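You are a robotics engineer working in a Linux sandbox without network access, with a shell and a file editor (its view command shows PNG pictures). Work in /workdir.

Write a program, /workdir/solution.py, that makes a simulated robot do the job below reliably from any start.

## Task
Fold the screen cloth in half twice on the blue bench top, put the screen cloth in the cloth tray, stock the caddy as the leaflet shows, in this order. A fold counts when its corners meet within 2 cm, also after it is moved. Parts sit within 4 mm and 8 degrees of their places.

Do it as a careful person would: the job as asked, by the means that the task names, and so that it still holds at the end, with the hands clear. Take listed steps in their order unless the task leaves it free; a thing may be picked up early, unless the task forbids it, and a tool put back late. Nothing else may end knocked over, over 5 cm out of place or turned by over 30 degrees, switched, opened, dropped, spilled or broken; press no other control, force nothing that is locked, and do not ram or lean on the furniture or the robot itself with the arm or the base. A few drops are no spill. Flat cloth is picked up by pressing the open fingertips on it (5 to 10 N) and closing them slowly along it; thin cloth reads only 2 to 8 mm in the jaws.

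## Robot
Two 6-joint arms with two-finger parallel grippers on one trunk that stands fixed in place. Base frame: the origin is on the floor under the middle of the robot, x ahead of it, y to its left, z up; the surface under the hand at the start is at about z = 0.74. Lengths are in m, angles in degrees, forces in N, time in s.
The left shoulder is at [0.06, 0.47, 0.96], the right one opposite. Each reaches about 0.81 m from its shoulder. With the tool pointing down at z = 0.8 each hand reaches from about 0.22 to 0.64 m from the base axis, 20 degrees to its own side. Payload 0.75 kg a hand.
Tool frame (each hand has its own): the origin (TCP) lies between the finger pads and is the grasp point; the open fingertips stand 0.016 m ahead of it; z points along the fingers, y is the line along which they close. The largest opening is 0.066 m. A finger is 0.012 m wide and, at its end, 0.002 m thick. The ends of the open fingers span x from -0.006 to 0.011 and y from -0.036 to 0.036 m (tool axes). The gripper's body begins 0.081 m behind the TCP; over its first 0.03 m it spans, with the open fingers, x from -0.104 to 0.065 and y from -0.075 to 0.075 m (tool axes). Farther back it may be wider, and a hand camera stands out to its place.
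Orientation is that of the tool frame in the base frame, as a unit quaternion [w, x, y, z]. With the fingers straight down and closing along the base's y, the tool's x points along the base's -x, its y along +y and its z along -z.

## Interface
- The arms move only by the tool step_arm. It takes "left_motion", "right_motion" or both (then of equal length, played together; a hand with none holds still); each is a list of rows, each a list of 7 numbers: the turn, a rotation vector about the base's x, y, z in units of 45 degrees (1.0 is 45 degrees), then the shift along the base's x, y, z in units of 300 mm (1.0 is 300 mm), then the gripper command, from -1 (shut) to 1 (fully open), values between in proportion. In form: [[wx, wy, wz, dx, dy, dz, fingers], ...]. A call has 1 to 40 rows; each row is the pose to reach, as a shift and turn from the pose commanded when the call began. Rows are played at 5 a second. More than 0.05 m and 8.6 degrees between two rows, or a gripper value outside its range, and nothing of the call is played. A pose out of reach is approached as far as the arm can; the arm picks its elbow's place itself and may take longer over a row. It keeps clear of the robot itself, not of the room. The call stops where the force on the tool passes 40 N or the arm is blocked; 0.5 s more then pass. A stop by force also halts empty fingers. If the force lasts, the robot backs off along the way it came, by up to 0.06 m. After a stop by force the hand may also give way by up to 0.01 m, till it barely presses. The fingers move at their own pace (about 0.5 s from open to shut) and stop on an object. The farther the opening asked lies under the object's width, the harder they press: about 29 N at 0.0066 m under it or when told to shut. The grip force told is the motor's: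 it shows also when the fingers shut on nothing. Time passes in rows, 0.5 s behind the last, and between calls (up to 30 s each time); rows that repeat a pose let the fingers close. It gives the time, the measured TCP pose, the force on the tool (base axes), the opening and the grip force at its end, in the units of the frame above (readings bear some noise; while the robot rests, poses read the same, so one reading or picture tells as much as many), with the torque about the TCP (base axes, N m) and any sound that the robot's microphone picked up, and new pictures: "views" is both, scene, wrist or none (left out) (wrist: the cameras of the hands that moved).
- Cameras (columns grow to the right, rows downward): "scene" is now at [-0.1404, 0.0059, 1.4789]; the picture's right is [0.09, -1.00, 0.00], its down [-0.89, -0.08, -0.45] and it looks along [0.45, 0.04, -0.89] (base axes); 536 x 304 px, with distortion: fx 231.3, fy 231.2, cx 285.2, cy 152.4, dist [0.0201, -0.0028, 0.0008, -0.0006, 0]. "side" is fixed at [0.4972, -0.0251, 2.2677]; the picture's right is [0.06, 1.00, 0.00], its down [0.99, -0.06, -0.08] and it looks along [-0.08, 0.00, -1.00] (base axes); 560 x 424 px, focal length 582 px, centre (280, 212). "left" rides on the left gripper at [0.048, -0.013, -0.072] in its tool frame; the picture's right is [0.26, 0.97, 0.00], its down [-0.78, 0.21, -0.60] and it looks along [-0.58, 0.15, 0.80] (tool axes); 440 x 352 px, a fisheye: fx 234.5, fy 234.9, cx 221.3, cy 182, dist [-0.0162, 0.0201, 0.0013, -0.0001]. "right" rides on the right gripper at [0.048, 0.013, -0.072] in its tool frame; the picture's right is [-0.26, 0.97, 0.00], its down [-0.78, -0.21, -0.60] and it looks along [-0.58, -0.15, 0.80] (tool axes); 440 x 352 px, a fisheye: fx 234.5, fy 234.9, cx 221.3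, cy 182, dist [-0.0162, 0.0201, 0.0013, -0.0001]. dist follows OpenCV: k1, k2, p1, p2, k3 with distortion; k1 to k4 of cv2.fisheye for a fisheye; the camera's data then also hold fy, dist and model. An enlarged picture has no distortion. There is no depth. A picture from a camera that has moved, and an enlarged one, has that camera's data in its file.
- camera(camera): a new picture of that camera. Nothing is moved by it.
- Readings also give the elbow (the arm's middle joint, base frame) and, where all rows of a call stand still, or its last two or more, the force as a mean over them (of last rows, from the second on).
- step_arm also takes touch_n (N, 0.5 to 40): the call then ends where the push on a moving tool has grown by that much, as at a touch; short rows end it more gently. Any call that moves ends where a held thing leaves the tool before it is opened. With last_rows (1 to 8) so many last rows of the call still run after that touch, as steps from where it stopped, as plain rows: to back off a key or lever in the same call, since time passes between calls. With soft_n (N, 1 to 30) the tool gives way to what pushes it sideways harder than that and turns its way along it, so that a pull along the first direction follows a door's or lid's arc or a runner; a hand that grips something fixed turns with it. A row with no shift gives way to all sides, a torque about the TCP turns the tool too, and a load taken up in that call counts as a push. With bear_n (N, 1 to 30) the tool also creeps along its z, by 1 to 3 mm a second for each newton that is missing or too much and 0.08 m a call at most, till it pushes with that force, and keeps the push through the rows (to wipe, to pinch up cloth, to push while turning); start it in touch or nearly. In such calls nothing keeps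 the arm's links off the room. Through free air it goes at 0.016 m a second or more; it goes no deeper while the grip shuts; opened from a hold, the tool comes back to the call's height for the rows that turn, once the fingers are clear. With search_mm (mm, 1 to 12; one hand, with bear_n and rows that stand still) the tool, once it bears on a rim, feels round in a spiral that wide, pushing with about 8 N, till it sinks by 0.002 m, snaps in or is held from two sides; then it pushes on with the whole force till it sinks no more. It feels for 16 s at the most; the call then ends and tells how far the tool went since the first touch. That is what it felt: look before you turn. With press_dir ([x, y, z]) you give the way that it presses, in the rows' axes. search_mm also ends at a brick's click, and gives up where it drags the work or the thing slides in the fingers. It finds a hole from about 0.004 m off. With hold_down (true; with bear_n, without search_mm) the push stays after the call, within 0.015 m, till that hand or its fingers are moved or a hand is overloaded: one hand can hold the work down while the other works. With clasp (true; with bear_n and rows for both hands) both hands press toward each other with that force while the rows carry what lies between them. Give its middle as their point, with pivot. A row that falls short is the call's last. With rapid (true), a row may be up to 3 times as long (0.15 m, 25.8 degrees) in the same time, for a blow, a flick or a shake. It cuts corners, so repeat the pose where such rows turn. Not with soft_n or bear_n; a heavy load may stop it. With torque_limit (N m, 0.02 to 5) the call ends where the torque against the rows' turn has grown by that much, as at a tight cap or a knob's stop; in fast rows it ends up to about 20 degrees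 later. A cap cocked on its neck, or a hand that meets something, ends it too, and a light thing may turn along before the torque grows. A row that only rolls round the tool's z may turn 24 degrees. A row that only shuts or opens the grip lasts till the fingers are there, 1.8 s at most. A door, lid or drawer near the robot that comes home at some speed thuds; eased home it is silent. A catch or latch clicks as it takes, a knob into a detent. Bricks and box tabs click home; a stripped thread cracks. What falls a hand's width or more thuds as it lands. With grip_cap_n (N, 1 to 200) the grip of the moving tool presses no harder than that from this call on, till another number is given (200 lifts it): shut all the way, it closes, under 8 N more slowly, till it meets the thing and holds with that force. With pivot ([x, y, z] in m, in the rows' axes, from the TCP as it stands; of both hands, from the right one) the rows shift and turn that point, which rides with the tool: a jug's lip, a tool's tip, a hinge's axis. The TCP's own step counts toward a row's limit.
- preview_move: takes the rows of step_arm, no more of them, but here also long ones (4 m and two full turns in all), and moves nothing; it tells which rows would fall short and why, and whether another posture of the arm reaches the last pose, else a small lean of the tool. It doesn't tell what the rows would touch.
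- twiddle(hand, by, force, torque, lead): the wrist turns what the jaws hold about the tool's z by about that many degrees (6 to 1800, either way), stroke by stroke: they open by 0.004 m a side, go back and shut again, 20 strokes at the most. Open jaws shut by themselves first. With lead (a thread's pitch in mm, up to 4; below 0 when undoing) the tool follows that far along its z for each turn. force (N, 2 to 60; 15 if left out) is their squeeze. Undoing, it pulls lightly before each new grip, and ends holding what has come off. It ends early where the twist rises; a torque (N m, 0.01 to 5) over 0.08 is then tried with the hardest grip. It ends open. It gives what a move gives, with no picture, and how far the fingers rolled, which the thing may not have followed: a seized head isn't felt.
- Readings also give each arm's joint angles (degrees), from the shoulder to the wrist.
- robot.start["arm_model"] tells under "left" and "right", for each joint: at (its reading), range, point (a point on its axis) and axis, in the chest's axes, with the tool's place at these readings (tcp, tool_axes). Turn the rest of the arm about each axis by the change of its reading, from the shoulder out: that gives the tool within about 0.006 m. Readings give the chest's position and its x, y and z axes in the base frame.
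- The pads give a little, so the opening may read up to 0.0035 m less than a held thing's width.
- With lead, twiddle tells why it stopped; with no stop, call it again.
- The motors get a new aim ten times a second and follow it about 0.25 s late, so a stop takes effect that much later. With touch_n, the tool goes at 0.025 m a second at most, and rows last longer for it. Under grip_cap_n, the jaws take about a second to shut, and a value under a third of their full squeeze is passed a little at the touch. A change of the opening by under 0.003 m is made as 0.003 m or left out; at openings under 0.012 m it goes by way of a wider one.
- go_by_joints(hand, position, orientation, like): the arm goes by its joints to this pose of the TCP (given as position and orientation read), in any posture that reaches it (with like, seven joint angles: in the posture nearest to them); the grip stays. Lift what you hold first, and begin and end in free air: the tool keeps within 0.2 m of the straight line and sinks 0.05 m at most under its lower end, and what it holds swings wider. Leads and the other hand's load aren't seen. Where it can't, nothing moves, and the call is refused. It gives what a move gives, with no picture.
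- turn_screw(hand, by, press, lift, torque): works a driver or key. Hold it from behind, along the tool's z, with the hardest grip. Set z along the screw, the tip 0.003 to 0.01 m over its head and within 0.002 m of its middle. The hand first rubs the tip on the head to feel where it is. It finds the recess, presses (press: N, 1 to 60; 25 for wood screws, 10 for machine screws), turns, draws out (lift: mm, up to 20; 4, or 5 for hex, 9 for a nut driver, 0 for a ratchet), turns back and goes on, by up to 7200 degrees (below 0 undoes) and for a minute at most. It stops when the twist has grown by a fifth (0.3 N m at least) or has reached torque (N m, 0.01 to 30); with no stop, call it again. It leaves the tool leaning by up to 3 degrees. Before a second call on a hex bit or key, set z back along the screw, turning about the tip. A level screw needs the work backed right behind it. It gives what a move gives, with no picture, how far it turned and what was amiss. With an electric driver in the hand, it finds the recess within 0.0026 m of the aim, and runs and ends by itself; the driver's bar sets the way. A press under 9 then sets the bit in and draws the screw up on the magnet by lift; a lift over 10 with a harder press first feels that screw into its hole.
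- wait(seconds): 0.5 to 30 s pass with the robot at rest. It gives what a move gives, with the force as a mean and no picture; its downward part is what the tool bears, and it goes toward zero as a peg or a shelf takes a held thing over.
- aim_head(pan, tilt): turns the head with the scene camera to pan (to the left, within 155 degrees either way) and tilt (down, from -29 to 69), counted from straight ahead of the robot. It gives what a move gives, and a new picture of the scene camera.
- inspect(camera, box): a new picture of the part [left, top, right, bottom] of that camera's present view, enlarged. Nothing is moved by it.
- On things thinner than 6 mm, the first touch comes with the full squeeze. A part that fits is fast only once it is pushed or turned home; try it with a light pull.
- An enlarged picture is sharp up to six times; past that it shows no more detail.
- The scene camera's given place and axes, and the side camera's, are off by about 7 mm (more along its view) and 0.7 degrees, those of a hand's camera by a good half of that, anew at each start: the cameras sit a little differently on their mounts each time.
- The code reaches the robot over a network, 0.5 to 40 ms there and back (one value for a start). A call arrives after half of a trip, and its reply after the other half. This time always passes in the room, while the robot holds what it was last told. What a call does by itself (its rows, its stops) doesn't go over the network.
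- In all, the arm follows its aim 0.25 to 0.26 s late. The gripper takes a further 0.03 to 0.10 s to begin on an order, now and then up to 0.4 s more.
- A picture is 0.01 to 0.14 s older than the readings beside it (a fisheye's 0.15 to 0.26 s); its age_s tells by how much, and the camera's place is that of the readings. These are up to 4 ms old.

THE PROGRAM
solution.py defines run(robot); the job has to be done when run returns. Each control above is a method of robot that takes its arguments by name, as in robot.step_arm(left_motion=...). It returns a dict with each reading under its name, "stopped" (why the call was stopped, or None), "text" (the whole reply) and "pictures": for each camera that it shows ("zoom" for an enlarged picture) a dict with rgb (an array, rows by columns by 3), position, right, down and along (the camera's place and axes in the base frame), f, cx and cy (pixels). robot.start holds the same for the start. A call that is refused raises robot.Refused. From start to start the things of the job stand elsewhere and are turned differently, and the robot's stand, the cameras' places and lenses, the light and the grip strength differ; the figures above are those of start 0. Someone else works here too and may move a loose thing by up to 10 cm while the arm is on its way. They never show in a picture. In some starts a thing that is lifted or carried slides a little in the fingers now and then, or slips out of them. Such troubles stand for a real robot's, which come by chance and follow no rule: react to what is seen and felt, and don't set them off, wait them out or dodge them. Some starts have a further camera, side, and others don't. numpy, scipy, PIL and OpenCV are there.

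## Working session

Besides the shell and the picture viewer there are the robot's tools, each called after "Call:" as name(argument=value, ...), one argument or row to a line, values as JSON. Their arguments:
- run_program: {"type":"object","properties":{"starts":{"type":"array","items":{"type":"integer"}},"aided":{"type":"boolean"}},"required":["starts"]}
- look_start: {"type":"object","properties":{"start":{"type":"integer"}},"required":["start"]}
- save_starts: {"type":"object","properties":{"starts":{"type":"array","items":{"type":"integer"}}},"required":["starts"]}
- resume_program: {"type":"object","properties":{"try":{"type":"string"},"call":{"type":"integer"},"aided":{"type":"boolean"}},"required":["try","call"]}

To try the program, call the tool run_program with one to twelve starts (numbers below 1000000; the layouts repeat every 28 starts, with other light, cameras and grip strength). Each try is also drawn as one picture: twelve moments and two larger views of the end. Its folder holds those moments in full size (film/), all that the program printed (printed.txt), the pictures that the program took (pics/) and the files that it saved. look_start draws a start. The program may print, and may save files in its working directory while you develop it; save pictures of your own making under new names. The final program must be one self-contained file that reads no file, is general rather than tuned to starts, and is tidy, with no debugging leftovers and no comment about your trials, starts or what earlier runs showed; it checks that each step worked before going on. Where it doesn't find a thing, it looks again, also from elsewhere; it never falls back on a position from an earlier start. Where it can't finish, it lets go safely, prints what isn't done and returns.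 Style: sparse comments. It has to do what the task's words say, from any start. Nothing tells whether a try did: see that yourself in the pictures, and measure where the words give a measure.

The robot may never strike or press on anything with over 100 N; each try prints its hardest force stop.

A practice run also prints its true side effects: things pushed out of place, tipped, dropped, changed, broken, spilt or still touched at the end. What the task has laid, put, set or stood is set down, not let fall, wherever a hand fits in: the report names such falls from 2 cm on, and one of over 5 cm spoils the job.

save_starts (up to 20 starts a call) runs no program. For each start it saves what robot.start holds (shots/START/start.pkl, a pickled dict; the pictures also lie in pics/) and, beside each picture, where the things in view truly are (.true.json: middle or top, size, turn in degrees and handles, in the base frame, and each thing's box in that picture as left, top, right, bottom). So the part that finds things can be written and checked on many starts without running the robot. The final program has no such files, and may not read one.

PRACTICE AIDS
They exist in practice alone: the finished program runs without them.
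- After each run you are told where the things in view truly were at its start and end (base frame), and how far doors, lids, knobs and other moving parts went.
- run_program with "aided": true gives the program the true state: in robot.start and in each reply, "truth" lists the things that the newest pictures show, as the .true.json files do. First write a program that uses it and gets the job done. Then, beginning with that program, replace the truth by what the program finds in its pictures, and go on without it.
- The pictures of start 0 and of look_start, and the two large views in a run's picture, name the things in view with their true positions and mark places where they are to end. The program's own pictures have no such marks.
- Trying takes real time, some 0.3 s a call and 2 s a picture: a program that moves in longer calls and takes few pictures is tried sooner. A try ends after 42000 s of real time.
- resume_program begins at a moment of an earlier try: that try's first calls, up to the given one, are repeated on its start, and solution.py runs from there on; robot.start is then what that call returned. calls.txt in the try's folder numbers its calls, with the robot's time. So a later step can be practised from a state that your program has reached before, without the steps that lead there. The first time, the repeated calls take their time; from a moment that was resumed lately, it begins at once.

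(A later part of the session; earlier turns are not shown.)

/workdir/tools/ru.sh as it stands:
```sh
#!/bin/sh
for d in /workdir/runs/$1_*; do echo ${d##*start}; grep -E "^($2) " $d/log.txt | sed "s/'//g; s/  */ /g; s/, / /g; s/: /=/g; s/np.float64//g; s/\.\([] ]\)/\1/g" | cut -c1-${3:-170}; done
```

Call:
run_program(
  starts=[336,337,338,339,340,341,342,343,344,345,346,347],
  aided=true,
)

```text
start 336: the program ran to its end; ended at 251 s after 154 calls; force stops 0; side effects: none; picture: runs/113_start336/film.png
truly, at the start (base frame, m): screen cloth middle [0.464, 0.05, 0.741], its own corners [[0.311, 0.196, 0.741], [0.317, -0.102, 0.741], [0.616, -0.091, 0.742], [0.608, 0.198, 0.741]], 100% lying open; blue bench top top [0.585, 0.025, 0.74], turned -90.0 degrees; cloth tray inside top [0.435, 0.36, 0.744], turned -90.0 degrees; cleaning caddy middle [0.556, -0.33, 0.754], turned -74.0 degrees; solvent bottle middle [0.334, -0.441, 0.793], turned -14.0 degrees; screen spray middle [0.368, -0.203, 0.794], turned -9.0 degrees; finger cot tube middle [0.37, -0.274, 0.775], turned 73.0 degrees; air blower middle [0.42, -0.138, 0.794], turned -169.0 degrees; swab tube middle [0.403, -0.399, 0.783], turned 125.0 degrees; lens brush middle [0.353, -0.151, 0.78], turned 36.0 degrees; inspection torch middle [0.256, -0.43, 0.782], turned -157.0 degrees; sticker tub middle [0.292, -0.26, 0.769], turned 70.0 degrees; leaflet middle [0.813, -0.264, 0.873], turned -88.0 degrees; cloth tray middle [0.435, 0.36, 0.752], turned -90.0 degrees
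truly, at the end (base frame, m): screen cloth middle [0.432, 0.39, 0.748], its own corners [[0.498, 0.314, 0.747], [0.493, 0.313, 0.754], [0.491, 0.319, 0.76], [0.495, 0.317, 0.745]], 26% lying open; blue bench top top [0.585, 0.025, 0.74], turned -90.0 degrees; cloth tray inside top [0.435, 0.36, 0.744], turned -90.0 degrees; cleaning caddy middle [0.556, -0.33, 0.754], turned -74.0 degrees; solvent bottle middle [0.334, -0.441, 0.793], turned -14.0 degrees; screen spray middle [0.368, -0.203, 0.794], turned -9.0 degrees; finger cot tube middle [0.37, -0.274, 0.775], turned 73.0 degrees; air blower middle [0.317, -0.352, 0.794], turned 170.0 degrees; swab tube middle [0.403, -0.399, 0.783], turned 125.0 degrees; lens brush middle [0.353, -0.151, 0.78], turned 36.0 degrees; inspection torch middle [0.256, -0.43, 0.782], turned -157.0 degrees; sticker tub middle [0.292, -0.26, 0.769], turned 70.0 degrees; cloth tray middle [0.435, 0.36, 0.752], turned -90.0 degrees; red lead middle [0.392, -0.915, 0.742]
Stopped: end. Not done: x.

start 337: the program ran to its end; ended at 162 s after 102 calls; force stops 0; side effects: none; picture: runs/113_start337/film.png
truly, at the start (base frame, m): screen cloth middle [0.454, 0.068, 0.741], its own corners [[0.282, 0.191, 0.741], [0.33, -0.103, 0.741], [0.624, -0.05, 0.742], [0.576, 0.234, 0.741]], 100% lying open; blue bench top top [0.585, 0.025, 0.74], turned -90.0 degrees; cloth tray inside top [0.435, 0.36, 0.744], turned -90.0 degrees; cleaning caddy middle [0.59, -0.249, 0.754], turned -90.0 degrees; solvent bottle middle [0.393, -0.485, 0.793], turned -72.0 degrees; screen spray middle [0.276, -0.143, 0.794], turned -8.0 degrees; finger cot tube middle [0.443, -0.18, 0.775], turned 6.0 degrees; air blower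 middle [0.414, -0.249, 0.794], turned -133.0 degrees; swab tube middle [0.472, -0.348, 0.783], turned 159.0 degrees; lens brush middle [0.32, -0.318, 0.78], turned 58.0 degrees; inspection torch middle [0.305, -0.407, 0.782], turned 4.0 degrees; sticker tub middle [0.323, -0.252, 0.769], turned -159.0 degrees; cloth tray middle [0.435, 0.36, 0.752], turned -90.0 degrees
truly, at the end (base frame, m): screen cloth middle [0.457, -0.058, 0.75], its own corners [[0.436, 0.081, 0.743], [0.425, -0.055, 0.747], [0.449, -0.068, 0.759], [0.437, 0.077, 0.741]], 33% lying open; blue bench top top [0.585, 0.025, 0.74], turned -90.0 degrees; cloth tray inside top [0.435, 0.36, 0.744], turned -90.0 degrees; cleaning caddy middle [0.59, -0.249, 0.754], turned -90.0 degrees; solvent bottle middle [0.393, -0.485, 0.793], turned -72.0 degrees; screen spray middle [0.276, -0.143, 0.794], turned -8.0 degrees; finger cot tube middle [0.443, -0.18, 0.775], turned 6.0 degrees; air blower middle [0.414, -0.249, 0.794], turned -133.0 degrees; swab tube middle [0.472, -0.348, 0.783], turned 159.0 degrees; lens brush middle [0.32, -0.318, 0.78], turned 58.0 degrees; inspection torch middle [0.305, -0.407, 0.782], turned 4.0 degrees; sticker tub middle [0.323, -0.252, 0.769], turned -159.0 degrees; cloth tray middle [0.435, 0.36, 0.752], turned -90.0 degrees; red lead middle [0.392, -0.915, 0.742]
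Stopped: end. Not done: x.

start 338: the program ran to its end; ended at 220 s after 144 calls; force stops 0; side effects: none; picture: runs/113_start338/film.png
truly, at the start (base frame, m): screen cloth middle [0.481, -0.008, 0.741], its own corners [[0.313, 0.12, 0.741], [0.352, -0.175, 0.741], [0.647, -0.131, 0.742], [0.608, 0.154, 0.741]], 100% lying open; blue bench top top [0.585, -0.025, 0.74], turned -90.0 degrees; cloth tray inside top [0.435, 0.31, 0.744], turned -90.0 degrees; cleaning caddy middle [0.577, -0.279, 0.754], turned -90.0 degrees; solvent bottle middle [0.414, -0.362, 0.793], turned -158.0 degrees; screen spray middle [0.302, -0.28, 0.794], turned 130.0 degrees; finger cot tube middle [0.563, -0.492, 0.775], turned -1.0 degrees; air blower middle [0.291, -0.413, 0.794], turned 99.0 degrees; swab tube middle [0.467, -0.485, 0.783], turned -121.0 degrees; lens brush middle [0.428, -0.276, 0.78], turned -69.0 degrees; inspection torch middle [0.362, -0.579, 0.782], turned 43.0 degrees; sticker tub middle [0.374, -0.207, 0.769], turned -63.0 degrees; cloth tray middle [0.435, 0.31, 0.752], turned -90.0 degrees
truly, at the end (base frame, m): screen cloth middle [0.438, 0.339, 0.748], its own corners [[0.506, 0.268, 0.747], [0.506, 0.266, 0.748], [0.503, 0.272, 0.76], [0.503, 0.271, 0.745]], 26% lying open; blue bench top top [0.585, -0.025, 0.74], turned -90.0 degrees; cloth tray inside top [0.435, 0.31, 0.744], turned -90.0 degrees; cleaning caddy middle [0.577, -0.279, 0.754], turned -90.0 degrees; solvent bottle middle [0.414, -0.362, 0.793], turned -158.0 degrees; screen spray middle [0.302, -0.28, 0.794], turned 130.0 degrees; finger cot tube middle [0.563, -0.492, 0.775], turned -1.0 degrees; air blower middle [0.291, -0.413,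 0.794], turned 99.0 degrees; swab tube middle [0.467, -0.485, 0.783], turned -121.0 degrees; lens brush middle [0.428, -0.276, 0.78], turned -69.0 degrees; inspection torch middle [0.362, -0.579, 0.782], turned 43.0 degrees; sticker tub middle [0.374, -0.207, 0.769], turned -63.0 degrees; cloth tray middle [0.435, 0.31, 0.752], turned -90.0 degrees
Stopped: end. Not done: x.

start 339: the program ran to its end; ended at 218 s after 145 calls; force stops 0; side effects: none; picture: runs/113_start339/film.png
truly, at the start (base frame, m): screen cloth middle [0.457, 0.018, 0.741], its own corners [[0.303, 0.163, 0.741], [0.311, -0.135, 0.741], [0.61, -0.122, 0.742], [0.6, 0.167, 0.741]], 100% lying open; blue bench top top [0.585, -0.025, 0.74], turned -90.0 degrees; cloth tray inside top [0.435, 0.31, 0.744], turned -90.0 degrees; cleaning caddy middle [0.546, -0.325, 0.754], turned -91.0 degrees; solvent bottle middle [0.39, -0.497, 0.793], turned -140.0 degrees; screen spray middle [0.364, -0.224, 0.794], turned -172.0 degrees; finger cot tube middle [0.261, -0.328, 0.775], turned -76.0 degrees; air blower middle [0.297, -0.207, 0.794], turned 120.0 degrees; swab tube middle [0.429, -0.283, 0.783], turned -7.0 degrees; lens brush middle [0.446, -0.42, 0.78], turned -14.0 degrees; inspection torch middle [0.323, -0.293, 0.782], turned -31.0 degrees; sticker tub middle [0.348, -0.408, 0.769], turned 25.0 degrees; cloth tray middle [0.435, 0.31, 0.752], turned -90.0 degrees
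truly, at the end (base frame, m): screen cloth middle [0.433, 0.334, 0.748], its own corners [[0.502, 0.26, 0.747], [0.496, 0.26, 0.756], [0.498, 0.264, 0.759], [0.496, 0.263, 0.745]], 26% lying open; blue bench top top [0.585, -0.025, 0.74], turned -90.0 degrees; cloth tray inside top [0.435, 0.31, 0.744], turned -90.0 degrees; cleaning caddy middle [0.546, -0.325, 0.754], turned -91.0 degrees; solvent bottle middle [0.39, -0.497, 0.793], turned -140.0 degrees; screen spray middle [0.364, -0.224, 0.794], turned -172.0 degrees; finger cot tube middle [0.261, -0.328, 0.775], turned -76.0 degrees; air blower middle [0.297, -0.207, 0.794], turned 120.0 degrees; swab tube middle [0.429, -0.283, 0.783], turned -7.0 degrees; lens brush middle [0.446, -0.42, 0.78], turned -14.0 degrees; inspection torch middle [0.323, -0.293, 0.782], turned -31.0 degrees; sticker tub middle [0.348, -0.408, 0.769], turned 25.0 degrees; cloth tray middle [0.435, 0.31, 0.752], turned -90.0 degrees
Stopped: end. Not done: x.

start 340: the program ran to its end; ended at 284 s after 174 calls; force stops 0; side effects: none; picture: runs/113_start340/film.png
truly, at the start (base frame, m): screen cloth middle [0.408, 0.162, 0.741], its own corners [[0.249, 0.301, 0.741], [0.268, 0.004, 0.741], [0.566, 0.028, 0.742], [0.545, 0.316, 0.741]], 100% lying open; blue bench top top [0.535, 0.125, 0.74], turned -90.0 degrees; cloth tray inside top [0.385, 0.46, 0.744], turned -90.0 degrees; cleaning caddy middle [0.465, -0.237, 0.754], turned -92.0 degrees; solvent bottle middle [0.212, -0.112, 0.793], turned -21.0 degrees; screen spray middle [0.48, -0.032, 0.794], turned -90.0 degrees; finger cot tube middle [0.293, -0.414, 0.775], turned 147.0 degrees; air blower middle [0.338, -0.203, 0.794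], turned -84.0 degrees; swab tube middle [0.289, -0.329, 0.783], turned 60.0 degrees; lens brush middle [0.314, -0.14, 0.78], turned -93.0 degrees; inspection torch middle [0.256, -0.038, 0.782], turned 156.0 degrees; sticker tub middle [0.225, -0.371, 0.769], turned -43.0 degrees; cloth tray middle [0.385, 0.46, 0.752], turned -90.0 degrees
truly, at the end (base frame, m): screen cloth middle [0.38, 0.492, 0.75], its own corners [[0.455, 0.418, 0.746], [0.457, 0.417, 0.751], [0.384, 0.557, 0.763], [0.448, 0.42, 0.745]], 25% lying open; blue bench top top [0.535, 0.125, 0.74], turned -90.0 degrees; cloth tray inside top [0.385, 0.46, 0.744], turned -90.0 degrees; cleaning caddy middle [0.465, -0.237, 0.754], turned -92.0 degrees; solvent bottle middle [0.212, -0.112, 0.793], turned -21.0 degrees; screen spray middle [0.574, -0.401, 0.794], turned -128.0 degrees; finger cot tube middle [0.293, -0.414, 0.775], turned 147.0 degrees; air blower middle [0.338, -0.203, 0.794], turned -84.0 degrees; swab tube middle [0.289, -0.329, 0.783], turned 60.0 degrees; lens brush middle [0.314, -0.14, 0.78], turned -93.0 degrees; inspection torch middle [0.256, -0.038, 0.782], turned 156.0 degrees; sticker tub middle [0.225, -0.371, 0.769], turned -43.0 degrees; cloth tray middle [0.385, 0.46, 0.752], turned -90.0 degrees; red lead middle [0.342, -0.815, 0.742]; red power plug middle [0.49, -0.78, 0.745], turned -90.0 degrees; red usb plug middle [0.488, -0.85, 0.744], turned -90.0 degrees
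Stopped: end. Not done: x.

start 341: the program ran to its end; ended at 256 s after 160 calls; force stops 0; side effects: none; picture: runs/113_start341/film.png
truly, at the start (base frame, m): screen cloth middle [0.521, -0.015, 0.741], its own corners [[0.369, 0.131, 0.741], [0.374, -0.166, 0.741], [0.672, -0.156, 0.742], [0.665, 0.132, 0.741]], 100% lying open; blue bench top top [0.635, -0.025, 0.74], turned -90.0 degrees; cloth tray inside top [0.485, 0.31, 0.744], turned -90.0 degrees; cleaning caddy middle [0.605, -0.385, 0.754], turned -91.0 degrees; solvent bottle middle [0.486, -0.205, 0.793], turned -89.0 degrees; screen spray middle [0.385, -0.201, 0.794], turned -32.0 degrees; finger cot tube middle [0.404, -0.441, 0.775], turned -43.0 degrees; air blower middle [0.486, -0.332, 0.794], turned 82.0 degrees; swab tube middle [0.344, -0.476, 0.783], turned 170.0 degrees; lens brush middle [0.526, -0.542, 0.78], turned -161.0 degrees; inspection torch middle [0.494, -0.4, 0.782], turned 153.0 degrees; sticker tub middle [0.381, -0.376, 0.769], turned -63.0 degrees; cloth tray middle [0.485, 0.31, 0.752], turned -90.0 degrees
truly, at the end (base frame, m): screen cloth middle [0.481, 0.335, 0.748], its own corners [[0.546, 0.26, 0.747], [0.544, 0.26, 0.753], [0.542, 0.266, 0.76], [0.545, 0.262, 0.745]], 26% lying open; blue bench top top [0.635, -0.025, 0.74], turned -90.0 degrees; cloth tray inside top [0.485, 0.31, 0.744], turned -90.0 degrees; cleaning caddy middle [0.605, -0.385, 0.754], turned -91.0 degrees; solvent bottle middle [0.397, -0.286, 0.793], turned -93.0 degrees; screen spray middle [0.385, -0.201, 0.794], turned -32.0 degrees; finger cot tube middle [0.404, -0.441, 0.775], turned -43.0 degrees; air blower middle [0.486, -0.332,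 0.794], turned 82.0 degrees; swab tube middle [0.344, -0.476, 0.783], turned 170.0 degrees; lens brush middle [0.526, -0.542, 0.78], turned -161.0 degrees; inspection torch middle [0.494, -0.4, 0.782], turned 153.0 degrees; sticker tub middle [0.381, -0.376, 0.769], turned -63.0 degrees; cloth tray middle [0.485, 0.31, 0.752], turned -90.0 degrees
Stopped: end. Not done: x.

start 342: the program ran to its end; ended at 248 s after 156 calls; force stops 0; side effects: none; picture: runs/113_start342/film.png
truly, at the start (base frame, m): screen cloth middle [0.444, 0.119, 0.741], its own corners [[0.29, 0.264, 0.741], [0.299, -0.034, 0.741], [0.597, -0.02, 0.742], [0.587, 0.268, 0.741]], 100% lying open; blue bench top top [0.585, 0.075, 0.74], turned -90.0 degrees; cloth tray inside top [0.435, 0.41, 0.744], turned -90.0 degrees; cleaning caddy middle [0.524, -0.254, 0.754], turned -99.0 degrees; solvent bottle middle [0.371, -0.22, 0.793], turned -8.0 degrees; screen spray middle [0.424, -0.088, 0.794], turned -69.0 degrees; finger cot tube middle [0.331, -0.1, 0.775], turned 79.0 degrees; air blower middle [0.31, -0.399, 0.794], turned 13.0 degrees; swab tube middle [0.398, -0.156, 0.783], turned -130.0 degrees; lens brush middle [0.26, -0.294, 0.78], turned 160.0 degrees; inspection torch middle [0.283, -0.069, 0.782], turned -93.0 degrees; sticker tub middle [0.288, -0.167, 0.769], turned 164.0 degrees; cloth tray middle [0.435, 0.41, 0.752], turned -90.0 degrees
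truly, at the end (base frame, m): screen cloth middle [0.432, 0.43, 0.748], its own corners [[0.51, 0.37, 0.746], [0.51, 0.365, 0.754], [0.507, 0.373, 0.759], [0.504, 0.373, 0.745]], 26% lying open; blue bench top top [0.585, 0.075, 0.74], turned -90.0 degrees; cloth tray inside top [0.435, 0.41, 0.744], turned -90.0 degrees; cleaning caddy middle [0.524, -0.254, 0.754], turned -99.0 degrees; solvent bottle middle [0.371, -0.22, 0.793], turned -8.0 degrees; screen spray middle [0.364, -0.317, 0.794], turned -89.0 degrees; finger cot tube middle [0.331, -0.1, 0.775], turned 79.0 degrees; air blower middle [0.31, -0.399, 0.794], turned 13.0 degrees; swab tube middle [0.398, -0.156, 0.783], turned -130.0 degrees; lens brush middle [0.26, -0.294, 0.78], turned 160.0 degrees; inspection torch middle [0.283, -0.069, 0.782], turned -93.0 degrees; sticker tub middle [0.288, -0.167, 0.769], turned 164.0 degrees; cloth tray middle [0.435, 0.41, 0.752], turned -90.0 degrees; red lead middle [0.392, -0.865, 0.742]
Stopped: end. Not done: x.

start 343: the program ran to its end; ended at 224 s after 148 calls; force stops 0; side effects: none; picture: runs/113_start343/film.png
truly, at the start (base frame, m): screen cloth middle [0.418, 0.014, 0.741], its own corners [[0.25, 0.142, 0.741], [0.289, -0.153, 0.741], [0.584, -0.109, 0.742], [0.545, 0.177, 0.741]], 100% lying open; blue bench top top [0.535, -0.025, 0.74], turned -90.0 degrees; cloth tray inside top [0.385, 0.31, 0.744], turned -90.0 degrees; cleaning caddy middle [0.491, -0.402, 0.754], turned -100.0 degrees; solvent bottle middle [0.251, -0.336, 0.793], turned -157.0 degrees; screen spray middle [0.341, -0.402, 0.794], turned 72.0 degrees; finger cot tube middle [0.331, -0.223, 0.775], turned -139.0 degrees; air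 blower middle [0.351, -0.326, 0.794], turned -103.0 degrees; swab tube middle [0.206, -0.4, 0.783], turned 161.0 degrees; lens brush middle [0.498, -0.223, 0.78], turned -71.0 degrees; inspection torch middle [0.243, -0.488, 0.782], turned -122.0 degrees; sticker tub middle [0.27, -0.187, 0.769], turned 3.0 degrees; cloth tray middle [0.385, 0.31, 0.752], turned -90.0 degrees; leaflet middle [0.755, -0.314, 0.873], turned -88.0 degrees
truly, at the end (base frame, m): screen cloth middle [0.377, 0.331, 0.75], its own corners [[0.415, 0.265, 0.745], [0.44, 0.256, 0.749], [0.437, 0.253, 0.753], [0.401, 0.284, 0.75]], 25% lying open; blue bench top top [0.535, -0.025, 0.74], turned -90.0 degrees; cloth tray inside top [0.385, 0.31, 0.744], turned -90.0 degrees; cleaning caddy middle [0.491, -0.402, 0.754], turned -100.0 degrees; solvent bottle middle [0.251, -0.336, 0.793], turned -157.0 degrees; screen spray middle [0.341, -0.402, 0.794], turned 72.0 degrees; finger cot tube middle [0.331, -0.223, 0.775], turned -139.0 degrees; air blower middle [0.351, -0.326, 0.794], turned -103.0 degrees; swab tube middle [0.206, -0.4, 0.783], turned 161.0 degrees; lens brush middle [0.498, -0.223, 0.78], turned -71.0 degrees; inspection torch middle [0.243, -0.488, 0.782], turned -122.0 degrees; sticker tub middle [0.27, -0.187, 0.769], turned 3.0 degrees; cloth tray middle [0.385, 0.31, 0.752], turned -90.0 degrees
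Stopped: end. Not done: x.

start 344: the program ran to its end; ended at 282 s after 180 calls; force stops 0; side effects: none; picture: runs/113_start344/film.png
truly, at the start (base frame, m): screen cloth middle [0.482, 0.098, 0.741], its own corners [[0.336, 0.251, 0.741], [0.329, -0.047, 0.741], [0.627, -0.049, 0.742], [0.632, 0.239, 0.741]], 99% lying open; blue bench top top [0.585, 0.075, 0.74], turned -90.0 degrees; cloth tray inside top [0.435, 0.41, 0.744], turned -90.0 degrees; cleaning caddy middle [0.576, -0.251, 0.754], turned -91.0 degrees; solvent bottle middle [0.423, -0.086, 0.793], turned 175.0 degrees; screen spray middle [0.421, -0.44, 0.794], turned -120.0 degrees; finger cot tube middle [0.366, -0.113, 0.775], turned -19.0 degrees; air blower middle [0.34, -0.398, 0.794], turned -88.0 degrees; swab tube middle [0.439, -0.245, 0.783], turned -105.0 degrees; lens brush middle [0.369, -0.183, 0.78], turned 39.0 degrees; inspection torch middle [0.273, -0.37, 0.782], turned 85.0 degrees; sticker tub middle [0.299, -0.183, 0.769], turned -180.0 degrees; leaflet middle [0.784, -0.128, 0.873], turned -96.0 degrees
truly, at the end (base frame, m): screen cloth middle [0.429, 0.414, 0.748], its own corners [[0.517, 0.366, 0.747], [0.515, 0.364, 0.75], [0.515, 0.366, 0.752], [0.512, 0.369, 0.745]], 26% lying open; blue bench top top [0.585, 0.075, 0.74], turned -90.0 degrees; cloth tray inside top [0.435, 0.41, 0.744], turned -90.0 degrees; cleaning caddy middle [0.576, -0.251, 0.754], turned -91.0 degrees; solvent bottle middle [0.342, -0.26, 0.793], turned 164.0 degrees; screen spray middle [0.421, -0.44, 0.794], turned -120.0 degrees; finger cot tube middle [0.366, -0.113, 0.775], turned -19.0 degrees; air blower middle [0.34, -0.398, 0.794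], turned -88.0 degrees; swab tube middle [0.439, -0.245, 0.783], turned -105.0 degrees; lens brush middle [0.369, -0.183, 0.78], turned 39.0 degrees; inspection torch middle [0.273, -0.37, 0.782], turned 85.0 degrees; sticker tub middle [0.299, -0.183, 0.769], turned -180.0 degrees; cloth tray middle [0.435, 0.41, 0.752], turned -90.0 degrees; red lead middle [0.392, -0.865, 0.742]; red power plug middle [0.54, -0.83, 0.745], turned -90.0 degrees
Stopped: end. Not done: x.

start 345: the program ran to its end; ended at 248 s after 165 calls; force stops 0; side effects: none; picture: runs/113_start345/film.png
truly, at the start (base frame, m): screen cloth middle [0.484, 0.059, 0.741], its own corners [[0.342, 0.216, 0.741], [0.327, -0.082, 0.741], [0.625, -0.092, 0.742], [0.638, 0.196, 0.741]], 100% lying open; blue bench top top [0.585, 0.025, 0.74], turned -90.0 degrees; cloth tray inside top [0.435, 0.36, 0.744], turned -90.0 degrees; cleaning caddy middle [0.507, -0.409, 0.754], turned -89.0 degrees; solvent bottle middle [0.352, -0.357, 0.793], turned -1.0 degrees; screen spray middle [0.339, -0.222, 0.794], turned 50.0 degrees; finger cot tube middle [0.291, -0.343, 0.775], turned -10.0 degrees; air blower middle [0.602, -0.226, 0.794], turned 103.0 degrees; swab tube middle [0.274, -0.485, 0.783], turned -42.0 degrees; lens brush middle [0.284, -0.113, 0.78], turned 97.0 degrees; inspection torch middle [0.351, -0.512, 0.782], turned 6.0 degrees; sticker tub middle [0.36, -0.143, 0.769], turned -89.0 degrees; cloth tray middle [0.435, 0.36, 0.752], turned -90.0 degrees
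truly, at the end (base frame, m): screen cloth middle [0.439, 0.386, 0.748], its own corners [[0.506, 0.314, 0.747], [0.504, 0.312, 0.752], [0.505, 0.321, 0.762], [0.504, 0.318, 0.745]], 25% lying open; blue bench top top [0.585, 0.025, 0.74], turned -90.0 degrees; cloth tray inside top [0.435, 0.36, 0.744], turned -90.0 degrees; cleaning caddy middle [0.507, -0.409, 0.754], turned -89.0 degrees; solvent bottle middle [0.352, -0.357, 0.793], turned -1.0 degrees; screen spray middle [0.339, -0.222, 0.794], turned 50.0 degrees; finger cot tube middle [0.291, -0.343, 0.775], turned -10.0 degrees; air blower middle [0.602, -0.226, 0.794], turned 103.0 degrees; swab tube middle [0.274, -0.485, 0.783], turned -42.0 degrees; lens brush middle [0.284, -0.113, 0.78], turned 97.0 degrees; inspection torch middle [0.351, -0.512, 0.782], turned 6.0 degrees; sticker tub middle [0.36, -0.143, 0.769], turned -89.0 degrees; cloth tray middle [0.435, 0.36, 0.752], turned -90.0 degrees; red lead middle [0.392, -0.915, 0.742]
Stopped: end. Not done: x.

start 346: the program ran to its end; ended at 250 s after 165 calls; force stops 0; side effects: none; picture: runs/113_start346/film.png
truly, at the start (base frame, m): screen cloth middle [0.427, 0.119, 0.741], its own corners [[0.254, 0.241, 0.741], [0.304, -0.053, 0.741], [0.598, 0.002, 0.742], [0.548, 0.286, 0.741]], 100% lying open; blue bench top top [0.585, 0.075, 0.74], turned -90.0 degrees; cloth tray inside top [0.435, 0.41, 0.744], turned -90.0 degrees; cleaning caddy middle [0.546, -0.3, 0.754], turned 111.0 degrees; solvent bottle middle [0.306, -0.212, 0.793], turned 126.0 degrees; screen spray middle [0.442, -0.128, 0.794], turned 157.0 degrees; finger cot tube middle [0.386, -0.201, 0.775], turned 99.0 degrees; air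 blower middle [0.305, -0.398, 0.794], turned 1.0 degrees; swab tube middle [0.361, -0.3, 0.783], turned -80.0 degrees; lens brush middle [0.324, -0.114, 0.78], turned -101.0 degrees; inspection torch middle [0.319, -0.469, 0.782], turned -78.0 degrees; sticker tub middle [0.269, -0.044, 0.769], turned -130.0 degrees; cloth tray middle [0.435, 0.41, 0.752], turned -90.0 degrees
truly, at the end (base frame, m): screen cloth middle [0.434, 0.435, 0.749], its own corners [[0.516, 0.389, 0.746], [0.522, 0.381, 0.749], [0.514, 0.368, 0.748], [0.509, 0.389, 0.745]], 27% lying open; blue bench top top [0.585, 0.075, 0.74], turned -90.0 degrees; cloth tray inside top [0.435, 0.41, 0.744], turned -90.0 degrees; cleaning caddy middle [0.546, -0.3, 0.754], turned 111.0 degrees; solvent bottle middle [0.306, -0.212, 0.793], turned 126.0 degrees; screen spray middle [0.442, -0.128, 0.794], turned 157.0 degrees; finger cot tube middle [0.386, -0.201, 0.775], turned 99.0 degrees; air blower middle [0.305, -0.398, 0.794], turned 1.0 degrees; swab tube middle [0.361, -0.3, 0.783], turned -80.0 degrees; lens brush middle [0.324, -0.114, 0.78], turned -101.0 degrees; inspection torch middle [0.319, -0.469, 0.782], turned -78.0 degrees; sticker tub middle [0.269, -0.044, 0.769], turned -130.0 degrees; cloth tray middle [0.435, 0.41, 0.752], turned -90.0 degrees; red lead middle [0.392, -0.865, 0.742]; red power plug middle [0.54, -0.83, 0.745], turned -90.0 degrees
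Stopped: end. Not done: x.

start 347: the program ran to its end; ended at 253 s after 167 calls; force stops 0; side effects: none; picture: runs/113_start347/film.png
truly, at the start (base frame, m): screen cloth middle [0.395, 0.195, 0.741], its own corners [[0.235, 0.333, 0.741], [0.256, 0.036, 0.741], [0.554, 0.062, 0.742], [0.531, 0.35, 0.741]], 100% lying open; blue bench top top [0.535, 0.175, 0.74], turned -90.0 degrees; cloth tray inside top [0.385, 0.51, 0.744], turned -90.0 degrees; cleaning caddy middle [0.422, -0.049, 0.754], turned -177.0 degrees; solvent bottle middle [0.464, -0.297, 0.793], turned -41.0 degrees; screen spray middle [0.249, -0.109, 0.794], turned -102.0 degrees; finger cot tube middle [0.285, -0.393, 0.775], turned -169.0 degrees; air blower middle [0.25, -0.183, 0.794], turned -151.0 degrees; swab tube middle [0.261, -0.28, 0.783], turned -174.0 degrees; lens brush middle [0.224, -0.006, 0.78], turned 94.0 degrees; inspection torch middle [0.389, -0.315, 0.782], turned -103.0 degrees; sticker tub middle [0.361, -0.199, 0.769], turned 160.0 degrees; cloth tray middle [0.385, 0.51, 0.752], turned -90.0 degrees
truly, at the end (base frame, m): screen cloth middle [0.392, 0.54, 0.748], its own corners [[0.456, 0.466, 0.746], [0.459, 0.467, 0.755], [0.462, 0.474, 0.757], [0.451, 0.47, 0.745]], 27% lying open; blue bench top top [0.535, 0.175, 0.74], turned -90.0 degrees; cloth tray inside top [0.385, 0.51, 0.744], turned -90.0 degrees; cleaning caddy middle [0.422, -0.049, 0.754], turned -177.0 degrees; solvent bottle middle [0.464, -0.297, 0.793], turned -41.0 degrees; screen spray middle [0.249, -0.109, 0.794], turned -102.0 degrees; finger cot tube middle [0.285, -0.393, 0.775], turned -169.0 degrees; air blower middle [0.25, -0.183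, 0.794], turned -151.0 degrees; swab tube middle [0.261, -0.28, 0.783], turned -174.0 degrees; lens brush middle [0.224, -0.006, 0.78], turned 94.0 degrees; inspection torch middle [0.389, -0.315, 0.782], turned -103.0 degrees; sticker tub middle [0.361, -0.199, 0.769], turned 160.0 degrees; cloth tray middle [0.385, 0.51, 0.752], turned -90.0 degrees; red lead middle [0.342, -0.765, 0.742]; red power plug middle [0.49, -0.73, 0.745], turned -90.0 degrees; red usb plug middle [0.488, -0.8, 0.744], turned -90.0 degrees
Stopped: end. Not done: x.
```

```bash
cd /workdir; tools/ru.sh 113 'C (f1|take|far|tap|seen|drawn|hold|down)|R|FAILED|N (closed|again)|STOP' 130 | sed 's/| parts.*//' | grep -v "FAILED #[0-9]* end"
```

```text
336
C f1 #75 (4 5 2) (3 5 2) c3,c2 (148 62) (-150 65) [-149.2 69.3] [153.4 67.2] [nan 6.4]
N closed #85 5.6
C take #87 (3 4 2) (-8 1 8) c3,c2 (115 55) (-136 66) 4.8 45.7
C far #90 (3 5 2) (-7 1 8) c3,c2 (115 54) (19 64) [119.7 67.2] [119.8 57.2]
C tap #102 (3 5 2) (6 -0 10) (2 -3 15) max 15 top 20 c3 (115 54 0) 
C tap #112 (3 4 2) (6 -1 9) (2 -4 14) max 15 top 19 c3 (115 55 0) 
C seen #116 (3 4 2) (6 -1 9) (2 -4 14) max 15 top 19 c3 (115 55 0) [120.1 59.7] [-4.3 -9.5] 0.3 7.7
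C hold #127 (4 4 2) (6 -1 9) (1 -4 14) max 15 top 36 c3 (115 55 0) [-46.3 4.9] 12.6
C down #131 (3 3 2) (4 -2 9) (-3 -4 15) max 16 top 52 c3 (66 58 4) 3.4
C tap #144 (3 3 2) (4 -2 9) (-2 -4 15) max 16 top 27 c3 (63 59 4) 
C seen #148 (3 3 2) (4 -2 9) (-2 -4 15) max 16 top 27 c3 (63 59 4) [67.3 66.5] [-6 -8.5] 0.2 8.1
R cloth max 16 xy 9 off (-3 30 4) 
337
C f1 #55 (3 3 1) (1 2 2) c3,c2 (150 58) (-146 70) [-146.5 71.4] [156 63] [ nan 10.4]
N closed #65 8.6
N again #67 5.7
C take #69 (2 3 1) (-3 2 6) c3,c2 (117 49) (-132 68) 4.0 45.7
C far #72 (2 3 1) (-3 1 5) c3,c2 (117 49) (28 60) [122.3 63 ] [120.5 54 ]
C tap #88 (-1 4 2) (-21 -131 6) (2 -145 18) max 150 top 49 c3 (16 -29 0) 
FAILED #98 the folded cloths corner is not to be seen
R cloth max 150 xy 150 off (22 -418 6) 
338
C f1 #58 (22 16 0) (4 2 2) c3,c2 (132 43) (-149 65) [-148.4 66.7] [155.5 60.5] [ nan 12.2]
N closed #69 5.1
C take #71 (18 17 1) (2 0 31) c3,c2 (106 38) (-130 61) 3.0 38.0
C far #74 (19 17 1) (2 1 31) c3,c2 (105 38) (28 57) [129.5 60.5] [127.2 54.7]
C tap #90 (18 18 0) (28 16 2) (22 12 17) max 32 top 20 c3 (105 38 0) 
C tap #101 (18 18 0) (28 16 2) (22 13 15) max 32 top 20 c3 (105 38 0) 
C seen #105 (18 18 0) (28 16 2) (22 13 15) max 32 top 20 c3 (105 38 0) [133 58] [-6 -8.3] 5.8 5.6
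C hold #116 (18 18 0) (26 16 3) (20 13 16) max 31 top 21 c3 (107 39 0) [-49.7 6 ] 13.1
C down #120 (3 3 2) (5 3 3) (1 0 15) max 15 top 40 c3 (59 68 4) 5.1
C tap #134 (3 3 2) (5 3 3) (-1 -0 15) max 15 top 23 c3 (59 67 4) 
C seen #138 (3 3 2) (5 3 3) (-1 -0 15) max 15 top 23 c3 (59 67 4) [65 71.8] [-6 -4] 3.5 3.7
R cloth max 15 xy 7 off (3 29 4) 
339
C f1 #59 (2 10 1) (1 3 2) c3,c2 (148 60) (-149 66) [-148.6 70.6] [151.8 71.7] [ nan -1.2]
N closed #71 7.9
N again #73 8.2
N again #75 8.5
C take #77 (0 10 1) (1 -1 7) c3,c2 (135 56) (-117 65) 8.2 26.9
C far #80 (0 10 1) (0 0 7) c3,c2 (135 56) (40 67) [137 71.7] [137.7 64.8]
C tap #93 (0 10 1) (6 5 12) (1 7 16) max 17 top 21 c3 (135 56 0) 
C tap #103 (0 10 1) (6 5 12) (3 7 14) max 16 top 21 c3 (135 56 0) 
C seen #107 (0 10 1) (6 5 12) (3 7 14) max 16 top 21 c3 (135 56 0) [140.4 67.8] [-3 -5.8] 2.8 3.0
C hold #118 (2 8 2) (8 3 12) (4 6 14) max 16 top 27 c3 (135 56 0) [-42.9 5 ] 15.3
C down #122 (3 5 2) (3 -1 11) (-2 1 15) max 15 top 49 c3 (70 61 4) 3.9
C tap #135 (3 6 2) (3 0 11) (-1 2 14) max 14 top 26 c3 (70 61 4) 
C seen #139 (3 6 2) (3 0 11) (-1 2 14) max 14 top 26 c3 (70 61 4) [73.3 69.3] [-5.3 -7.3] 1.7 5.9
R cloth max 14 xy 7 off (-2 24 4) 
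340
C f1 #83 (0 10 1) (1 2 2) c3,c2 (147 59) (-152 64) [-151.8 67.1] [149.2 69.1] [nan 4.8]
N closed #95 10.7
N again #97 9.3
N again #99 9.6
C take #101 (-2 10 1) (34 8 76) c3,c2 (70 53) (-226 52) 9.6 90.0
C far #104 (-1 10 1) (94 81 87) c3,c2 (68 53) (-135 -18) [71.2 69.1] [70.7 62.5]
C tap #120 (-2 11 1) (5 6 9) (-140 -58 15) max 159 top 39 c3 (69 53 0) 
C tap #130 (-2 11 1) (6 7 7) (-140 -58 15) max 160 top 39 c3 (69 53 0) 
C seen #134 (-2 11 1) (6 7 7) (-140 -58 15) max 160 top 39 c3 (69 53 0) [75 64.7] [-0.3 -4.5] 4.3 3.1
C hold #146 (-1 10 1) (7 7 7) (-121 -64 21) max 147 top 40 c3 (70 53 0) [-45.2 7.2] 16.5
C down #150 (2 6 1) (3 8 7) (-91 -64 35) max 122 top 46 c3 (60 65 4) 5.5
C tap #164 (2 7 1) (3 9 6) (-137 -64 18) max 158 top 45 c3 (60 64 4) 
C seen #168 (2 7 1) (3 9 6) (-137 -64 18) max 158 top 45 c3 (60 64 4) [63.5 72.8] [ 1.3 -0.5] 2.6 3.9
R cloth max 158 xy 158 off (-5 32 6) 
341
STOP call 62 stopped in row 1 (left hand)=the held thing left the tool; the commanded pose is now the measured one
C f1 #80 (4 1 2) (3 1 2) c3,c2 (153 53) (-145 67) [-144.9 68.9] [158 56.3] [ nan 15.4]
N closed #90 6.5
C take #92 (3 2 2) (-4 -1 19) c3,c2 (99 52) (-154 65) 5.7 68.0
C far #95 (3 2 2) (-3 0 19) c3,c2 (98 52) (4 55) [102 56.3] [103.5 54 ]
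C tap #109 (3 2 2) (4 1 8) (-0 -1 15) max 15 top 24 c3 (98 52 0) 
C tap #119 (3 2 2) (4 1 8) (-0 -1 15) max 15 top 24 c3 (98 52 0) 
C seen #123 (3 2 2) (4 1 8) (-0 -1 15) max 15 top 24 c3 (98 52 0) [101 56.2] [-3 -6] 0.0 4.2
C hold #134 (3 2 2) (4 -0 8) (-0 -2 15) max 15 top 25 c3 (99 53 0) [-43.7 5.1] 13.1
C down #138 (2 2 2) (2 -1 8) (-3 -2 16) max 16 top 41 c3 (71 61 4) 4.0
C tap #150 (2 1 2) (2 -1 8) (-4 -3 15) max 16 top 26 c3 (71 61 4) 
C seen #154 (2 1 2) (2 -1 8) (-4 -3 15) max 16 top 26 c3 (71 61 4) [73 65.8] [-7 -6.8] 0.0 7.9
R cloth max 16 xy 7 off (-4 25 4) 
342
C f1 #74 (5 8 1) (4 7 2) c3,c2 (148 58) (-150 62) [-148.8 69.8] [153.9 67.1] [nan 5.1]
N closed #86 6.0
C take #88 (3 8 1) (-2 6 7) c3,c2 (80 62) (-172 61) 4.8 79.1
C far #91 (2 8 1) (-2 6 7) c3,c2 (80 62) (-17 58) [86.8 67.1] [85.6 68.9]
C tap #104 (2 8 1) (13 5 10) (3 1 15) max 18 top 20 c3 (81 63 0) 
C tap #115 (2 8 1) (14 5 9) (5 2 14) max 18 top 20 c3 (81 63 0) 
C seen #119 (2 8 1) (14 5 9) (5 2 14) max 18 top 20 c3 (81 63 0) [94.4 71.7] [-8.8 -6.8] 8.8 4.6
C hold #130 (3 8 1) (14 4 10) (5 1 13) max 18 top 36 c3 (81 63 0) [-44.2 5.7] 9.0
C down #134 (2 6 1) (7 6 9) (0 4 14) max 15 top 37 c3 (60 69 4) 5.1
C tap #146 (3 6 1) (8 6 9) (0 3 14) max 14 top 26 c3 (58 69 4) 
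C seen #150 (3 6 1) (8 6 9) (0 3 14) max 14 top 26 c3 (58 69 4) [65.3 77.5] [-7.5 -6 ] 5.3 4.9
R cloth max 14 xy 10 off (-3 20 4) 
343
STOP call 45 stopped in row 3 (left hand)=the held thing left the tool; the commanded pose is now the measured one
C f1 #62 (18 19 0) (1 2 1) c3,c2 (132 50) (-150 64) [-149.3 67.6] [153 70.9] [nan 3.9]
N closed #73 10.7
N again #75 9.9
N again #77 8.1
C take #79 (17 19 0) (-1 -0 5) c3,c2 (118 49) (-112 60) 4.7 26.9
C far #82 (16 19 0) (0 0 5) c3,c2 (118 49) (44 62) [138.1 70.9] [137 66.4]
C tap #96 (16 19 0) (25 15 11) (18 15 16) max 31 top 21 c3 (118 49 0) 
C tap #106 (16 19 0) (25 15 11) (18 14 15) max 31 top 21 c3 (118 49 0) 
C seen #110 (16 19 0) (25 15 11) (18 14 15) max 31 top 21 c3 (118 49 0) [141.3 68.7] [-7 -7] 4.3 5.7
C hold #121 (16 19 0) (25 16 10) (18 15 15) max 31 top 23 c3 (119 49 0) [-42.5 5.1] 13.0
C down #125 (17 19 -6) (26 40 8) (28 37 11) max 48 top 49 c3 (45 16 10) 3.9
C tap #138 (19 14 -5) (28 39 -1) (31 36 3) max 48 top 27 c3 (47 16 9) 
C seen #142 (19 14 -5) (28 39 -1) (31 36 3) max 48 top 27 c3 (47 16 9) [77.8 57.5] [ 1.8 -3 ] 2.6 3.5
R cloth max 48 xy 48 off (-8 21 6) 
344
STOP call 66 stopped in row 4 (right hand)=the held thing left the tool; the commanded pose is now the measured one
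C f1 #76 (4 6 1) (4 7 2) c3,c2 (146 65) (-152 61) [-152.2 70 ] [152.1 71.9] [nan 1.5]
N closed #88 6.5
C take #90 (2 6 1) (-3 5 6) c3,c2 (88 65) (-160 62) 4.7 68.7
C far #93 (2 6 1) (-2 5 6) c3,c2 (88 65) (-7 65) [95.4 71.9] [92.7 69.7]
C tap #106 (1 6 1) (4 3 10) (-1 0 15) max 15 top 16 c3 (85 74 0) 
C tap #115 (1 6 1) (4 3 10) (-1 0 15) max 15 top 16 c3 (85 74 0) 
C seen #119 (1 6 1) (4 3 10) (-1 0 15) max 15 top 16 c3 (85 74 0) [88.7 79.9] [-5 -5.8] 0.0 5.7
C hold #130 (1 6 1) (5 3 10) (-4 1 15) max 16 top 24 c3 (85 74 0) [-36.8 4.5] 12.2
C down #134 (3 6 1) (4 3 10) (-11 2 14) max 20 top 37 c3 (74 72 4) 10.4
C tap #147 (2 5 1) (4 2 10) (-11 2 13) max 18 top 22 c3 (71 74 4) 
C seen #151 (2 5 1) (4 2 10) (-11 2 13) max 18 top 22 c3 (71 74 4) [77.5 80.3] [-15.5 -5 ] 0.0 15.6
C drawn #164 (3 5 2) (5 3 5) (1 2 8) max 8 top 22 c3 (61 78 4) [68.8 84.3] [-3.8 -4.3]
C tap #170 (3 5 2) (5 3 5) (3 3 7) max 8 top 22 c3 (61 78 4) 
C seen #174 (3 5 2) (5 3 5) (3 3 7) max 8 top 22 c3 (61 78 4) [68 84.3] [-1 -3.3] 0.0 1.0
R cloth max 8 xy 6 off (-6 4 4) 
345
C f1 #61 (4 5 1) (4 7 2) c3,c2 (148 61) (-150 61) [-149.1 68.9] [153.7 68.1] [nan 6.1]
N closed #71 5.9
C take #73 (3 5 1) (-9 3 7) c3,c2 (92 51) (-162 61) 4.8 71.7
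C far #76 (2 6 1) (-8 3 7) c3,c2 (92 51) (-7 61) [94 68.1] [96.3 57.9]
C tap #89 (3 5 1) (7 3 10) (3 -3 14) max 15 top 20 c3 (90 54 0) 
C tap #99 (2 6 1) (7 2 9) (3 -3 13) max 15 top 20 c3 (90 55 0) 
C seen #103 (2 6 1) (7 2 9) (3 -3 13) max 15 top 20 c3 (90 55 0) [96.8 60.4] [-3.3 -8.5] 0.5 6.2
C hold #114 (2 6 1) (5 2 9) (1 -2 14) max 15 top 24 c3 (90 54 0) [-46 5.7] 14.1
C down #118 (3 4 2) (4 1 9) (-7 -1 14) max 16 top 37 c3 (73 67 4) 9.2
C tap #131 (4 4 2) (5 -0 9) (-7 -1 14) max 17 top 21 c3 (69 68 4) 
C seen #135 (4 4 2) (5 -0 9) (-7 -1 14) max 17 top 21 c3 (69 68 4) [73.3 74 ] [-10.8 -6.3] 0.3 11.0
C drawn #149 (4 2 2) (5 -0 7) (-8 -3 25) max 26 top 30 c3 (64 69 4) [69 75.8] [-15.3 -6.5]
C tap #155 (4 2 2) (6 -0 7) (-3 1 17) max 17 top 23 c3 (64 69 4) 
C seen #159 (4 2 2) (6 -0 7) (-3 1 17) max 17 top 23 c3 (64 69 4) [69 76] [-8.5 -5 ] 0.3 8.5
R cloth max 17 xy 9 off (4 26 4) 
346
C f1 #58 (4 9 0) (4 6 2) c3,c2 (145 62) (-154 61) [-152.3 68.1] [150.4 71 ] [nan 2.7]
N closed #70 6.0
C take #72 (0 11 0) (-2 4 5) c3,c2 (65 71) (-186 63) 5.1 90.0
C far #75 (0 11 0) (-2 4 4) c3,c2 (65 71) (-36 66) [72.4 71 ] [69.4 79.3]
C tap #88 (0 11 0) (8 11 11) (2 7 15) max 17 top 21 c3 (65 71 0) 
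C tap #98 (0 11 0) (8 11 10) (2 7 15) max 17 top 21 c3 (65 71 0) 
C seen #102 (0 11 0) (8 11 10) (2 7 15) max 17 top 21 c3 (65 71 0) [73.2 83.3] [-6.5 -5.8] 3.8 4.8
C hold #113 (2 8 1) (10 8 11) (3 4 15) max 17 top 29 c3 (68 71 0) [-41.8 7.7] 12.4
C down #117 (1 7 1) (8 9 10) (-6 11 14) max 19 top 41 c3 (64 67 4) 4.1
C tap #130 (1 7 1) (9 9 10) (-6 11 14) max 19 top 28 c3 (61 67 4) 
C seen #134 (1 7 1) (9 9 10) (-6 11 14) max 19 top 28 c3 (61 67 4) [69 76.8] [-14.5 -1.5] 2.3 13.0
C drawn #148 (0 7 1) (8 13 5) (21 6 4) max 22 top 28 c3 (41 74 4) [63.5 86.8] [-0.5 -7.8]
C tap #155 (0 7 1) (8 13 4) (21 5 3) max 22 top 28 c3 (41 74 4) 
C seen #159 (0 7 1) (8 13 4) (21 5 3) max 22 top 28 c3 (41 74 4) [63.5 87.5] [-0.8 -7.5] 2.3 4.6
R cloth max 22 xy 22 off (-1 25 5) 
347
C f1 #58 (1 10 0) (0 2 2) c3,c2 (145 61) (-154 64) [-153.4 67.6] [147.1 72.5] [ nan -0.4]
N closed #69 9.0
N again #71 8.5
N again #73 8.5
C take #75 (-0 10 0) (-1 1 7) c3,c2 (125 59) (-124 63) 8.0 33.1
C far #78 (-0 10 0) (-1 2 7) c3,c2 (125 59) (27 68) [126 72.5] [127.1 68.7]
C tap #92 (-0 10 0) (-1 11 11) (-5 7 14) max 16 top 18 c3 (125 59 0) 
C tap #101 (-0 10 0) (-1 11 11) (-6 8 14) max 17 top 18 c3 (125 59 0) 
C seen #105 (-0 10 0) (-1 11 11) (-6 8 14) max 17 top 18 c3 (125 59 0) [125.6 70.5] [-5.7 -3.3] 0.0 5.8
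C hold #116 (0 9 0) (1 10 11) (-8 7 15) max 18 top 24 c3 (125 59 0) [-43.6 6.3] 13.0
C down #120 (2 7 1) (0 8 11) (-12 7 15) max 20 top 38 c3 (77 64 4) 10.3
C tap #133 (2 7 1) (0 8 11) (-12 7 14) max 20 top 20 c3 (73 64 4) 
C seen #137 (2 7 1) (0 8 11) (-12 7 14) max 20 top 20 c3 (73 64 4) [74.8 74.8] [-14.5 -3.3] 0.0 14.5
C drawn #151 (4 5 1) (2 7 11) (-4 10 12) max 16 top 20 c3 (61 66 4) [65 77.5] [-8.3 -1.8]
C tap #157 (4 5 1) (3 8 10) (-4 11 12) max 17 top 20 c3 (61 65 4) 
C seen #161 (4 5 1) (3 8 10) (-4 11 12) max 17 top 20 c3 (61 65 4) [64.3 77 ] [-7 -1.5] 0.0 7.2
R cloth max 17 xy 12 off (7 30 4) 
```

```bash
cd /workdir; ls runs/113_start337/ | tr '\n' ' '; cat runs/113_start337/log.txt | cut -c1-200 | sed -n 1,60p; sed -n 68,90p runs/113_start337/calls.txt | cut -c1-260
```

```text
calls.txt film film.png k_004z.pkl k_006r.pkl k_008r.pkl k_010r.pkl k_012r.pkl k_014z.pkl k_016z.pkl k_018l.pkl k_020l.pkl k_022l.pkl k_024l.pkl k_026z.pkl k_027z.pkl k_029z.pkl k_031r.pkl k_034z.pkl k_036z.pkl k_037l.pkl k_038r.pkl k_040z.pkl k_050z.pkl k_055z.pkl k_056z.pkl k_058l.pkl k_064l.pkl k_069l.pkl k_070z.pkl k_072l.pkl k_073z.pkl k_080z.pkl k_089z.pkl k_091l.pkl k_092l.pkl k_094l.pkl k_095l.pkl k_097l.pkl k_098l.pkl k_102z.pkl log.txt pics printed.txt s_004z.png s_006r.png s_008r.png s_010r.png s_012r.png s_014z.png s_016z.png s_018l.png s_020l.png s_022l.png s_024l.png s_026z.png s_027z.png s_029z.png s_031r.png s_034z.png s_036z.png s_037l.png s_038r.png s_040z.png s_050z.png s_055z.png s_056z.png s_058l.png s_064l.png s_069l.png s_070z.png s_072l.png s_073z.png s_080z.png s_089z.png s_091l.png s_092l.png s_094l.png s_095l.png s_097l.png s_098l.png s_102z.png solution.py state_strip.pkl N tray #27 [-0.  1.] 0.23600000000000007
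N parts #31 caddy 0.15 [ 1. -0.] 0.79/3 0.79/1 0.73/5 0.83/1 0.86/4 0.67/2 0.83/3 0.71/1
N plan #34 [418.  111.9] 4.2 17.6 []
N down #44 [0.6 0.4] [-1.3 -0.5]
N pinch #46 [0.0024, 0.0024] [-0.1  1.2] [-1.5 -1. ] 3.0 3.0
N hang #49 (144 -9 42) (147 -7 40) (-147 16 45) (-147 10 36)
N laid #51 [0.0024, 0.0024]
C f1 #55 (3 3 1) (1 2 2) c3,c2 (150 58) (-146 70) [-146.5   71.4] [156.  63.] [ nan 10.4]
N near #58 [-146.4   69.8]
SAVE strip 59
N land #64 [-6.5  4.2] None 3.7 2.9
N closed #65 8.6
N again #67 5.7
C take #69 (2 3 1) (-3 2 6) c3,c2 (117 49) (-132 68) 4.0 45.7
C far #72 (2 3 1) (-3 1 5) c3,c2 (117 49) (28 60) [122.3  63. ] [120.5  54. ]
C f2 #79 (-1 4 2) (-21 -131 6) (2 -145 18) max 150 top 49 c3 (16 -29 0) 
C tap #88 (-1 4 2) (-21 -131 6) (2 -145 18) max 150 top 49 c3 (16 -29 0) 
FAILED #98 the folded cloth's corner is not to be seen
FAILED #98 end
R cloth max 150 xy 150 off (22 -418 6) | parts true [-345.    77.1] z-29 t0 true [-228.  -324.2] z-29 t0 true [-207.    86.6] z-29 t0 true [-178.    94.4] z-29 t0 true [-232.5   83.6] z-29 t0 true [-2
68 118.1 s step_arm
69 118.1 s camera
70 118.2 s inspect
71 122.7 s step_arm
72 122.8 s camera
73 122.8 s inspect
74 125.4 s step_arm
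75 126.6 s step_arm
76 128.1 s step_arm
77 129.7 s step_arm
78 131.4 s step_arm
79 137.8 s step_arm
80 137.8 s inspect
81 140.0 s step_arm
82 142.7 s step_arm
83 143.5 s step_arm
84 144.2 s step_arm
85 144.9 s step_arm
86 145.7 s step_arm
87 146.4 s step_arm
88 148.4 s step_arm
89 148.4 s inspect
90 150.4 s step_arm
```

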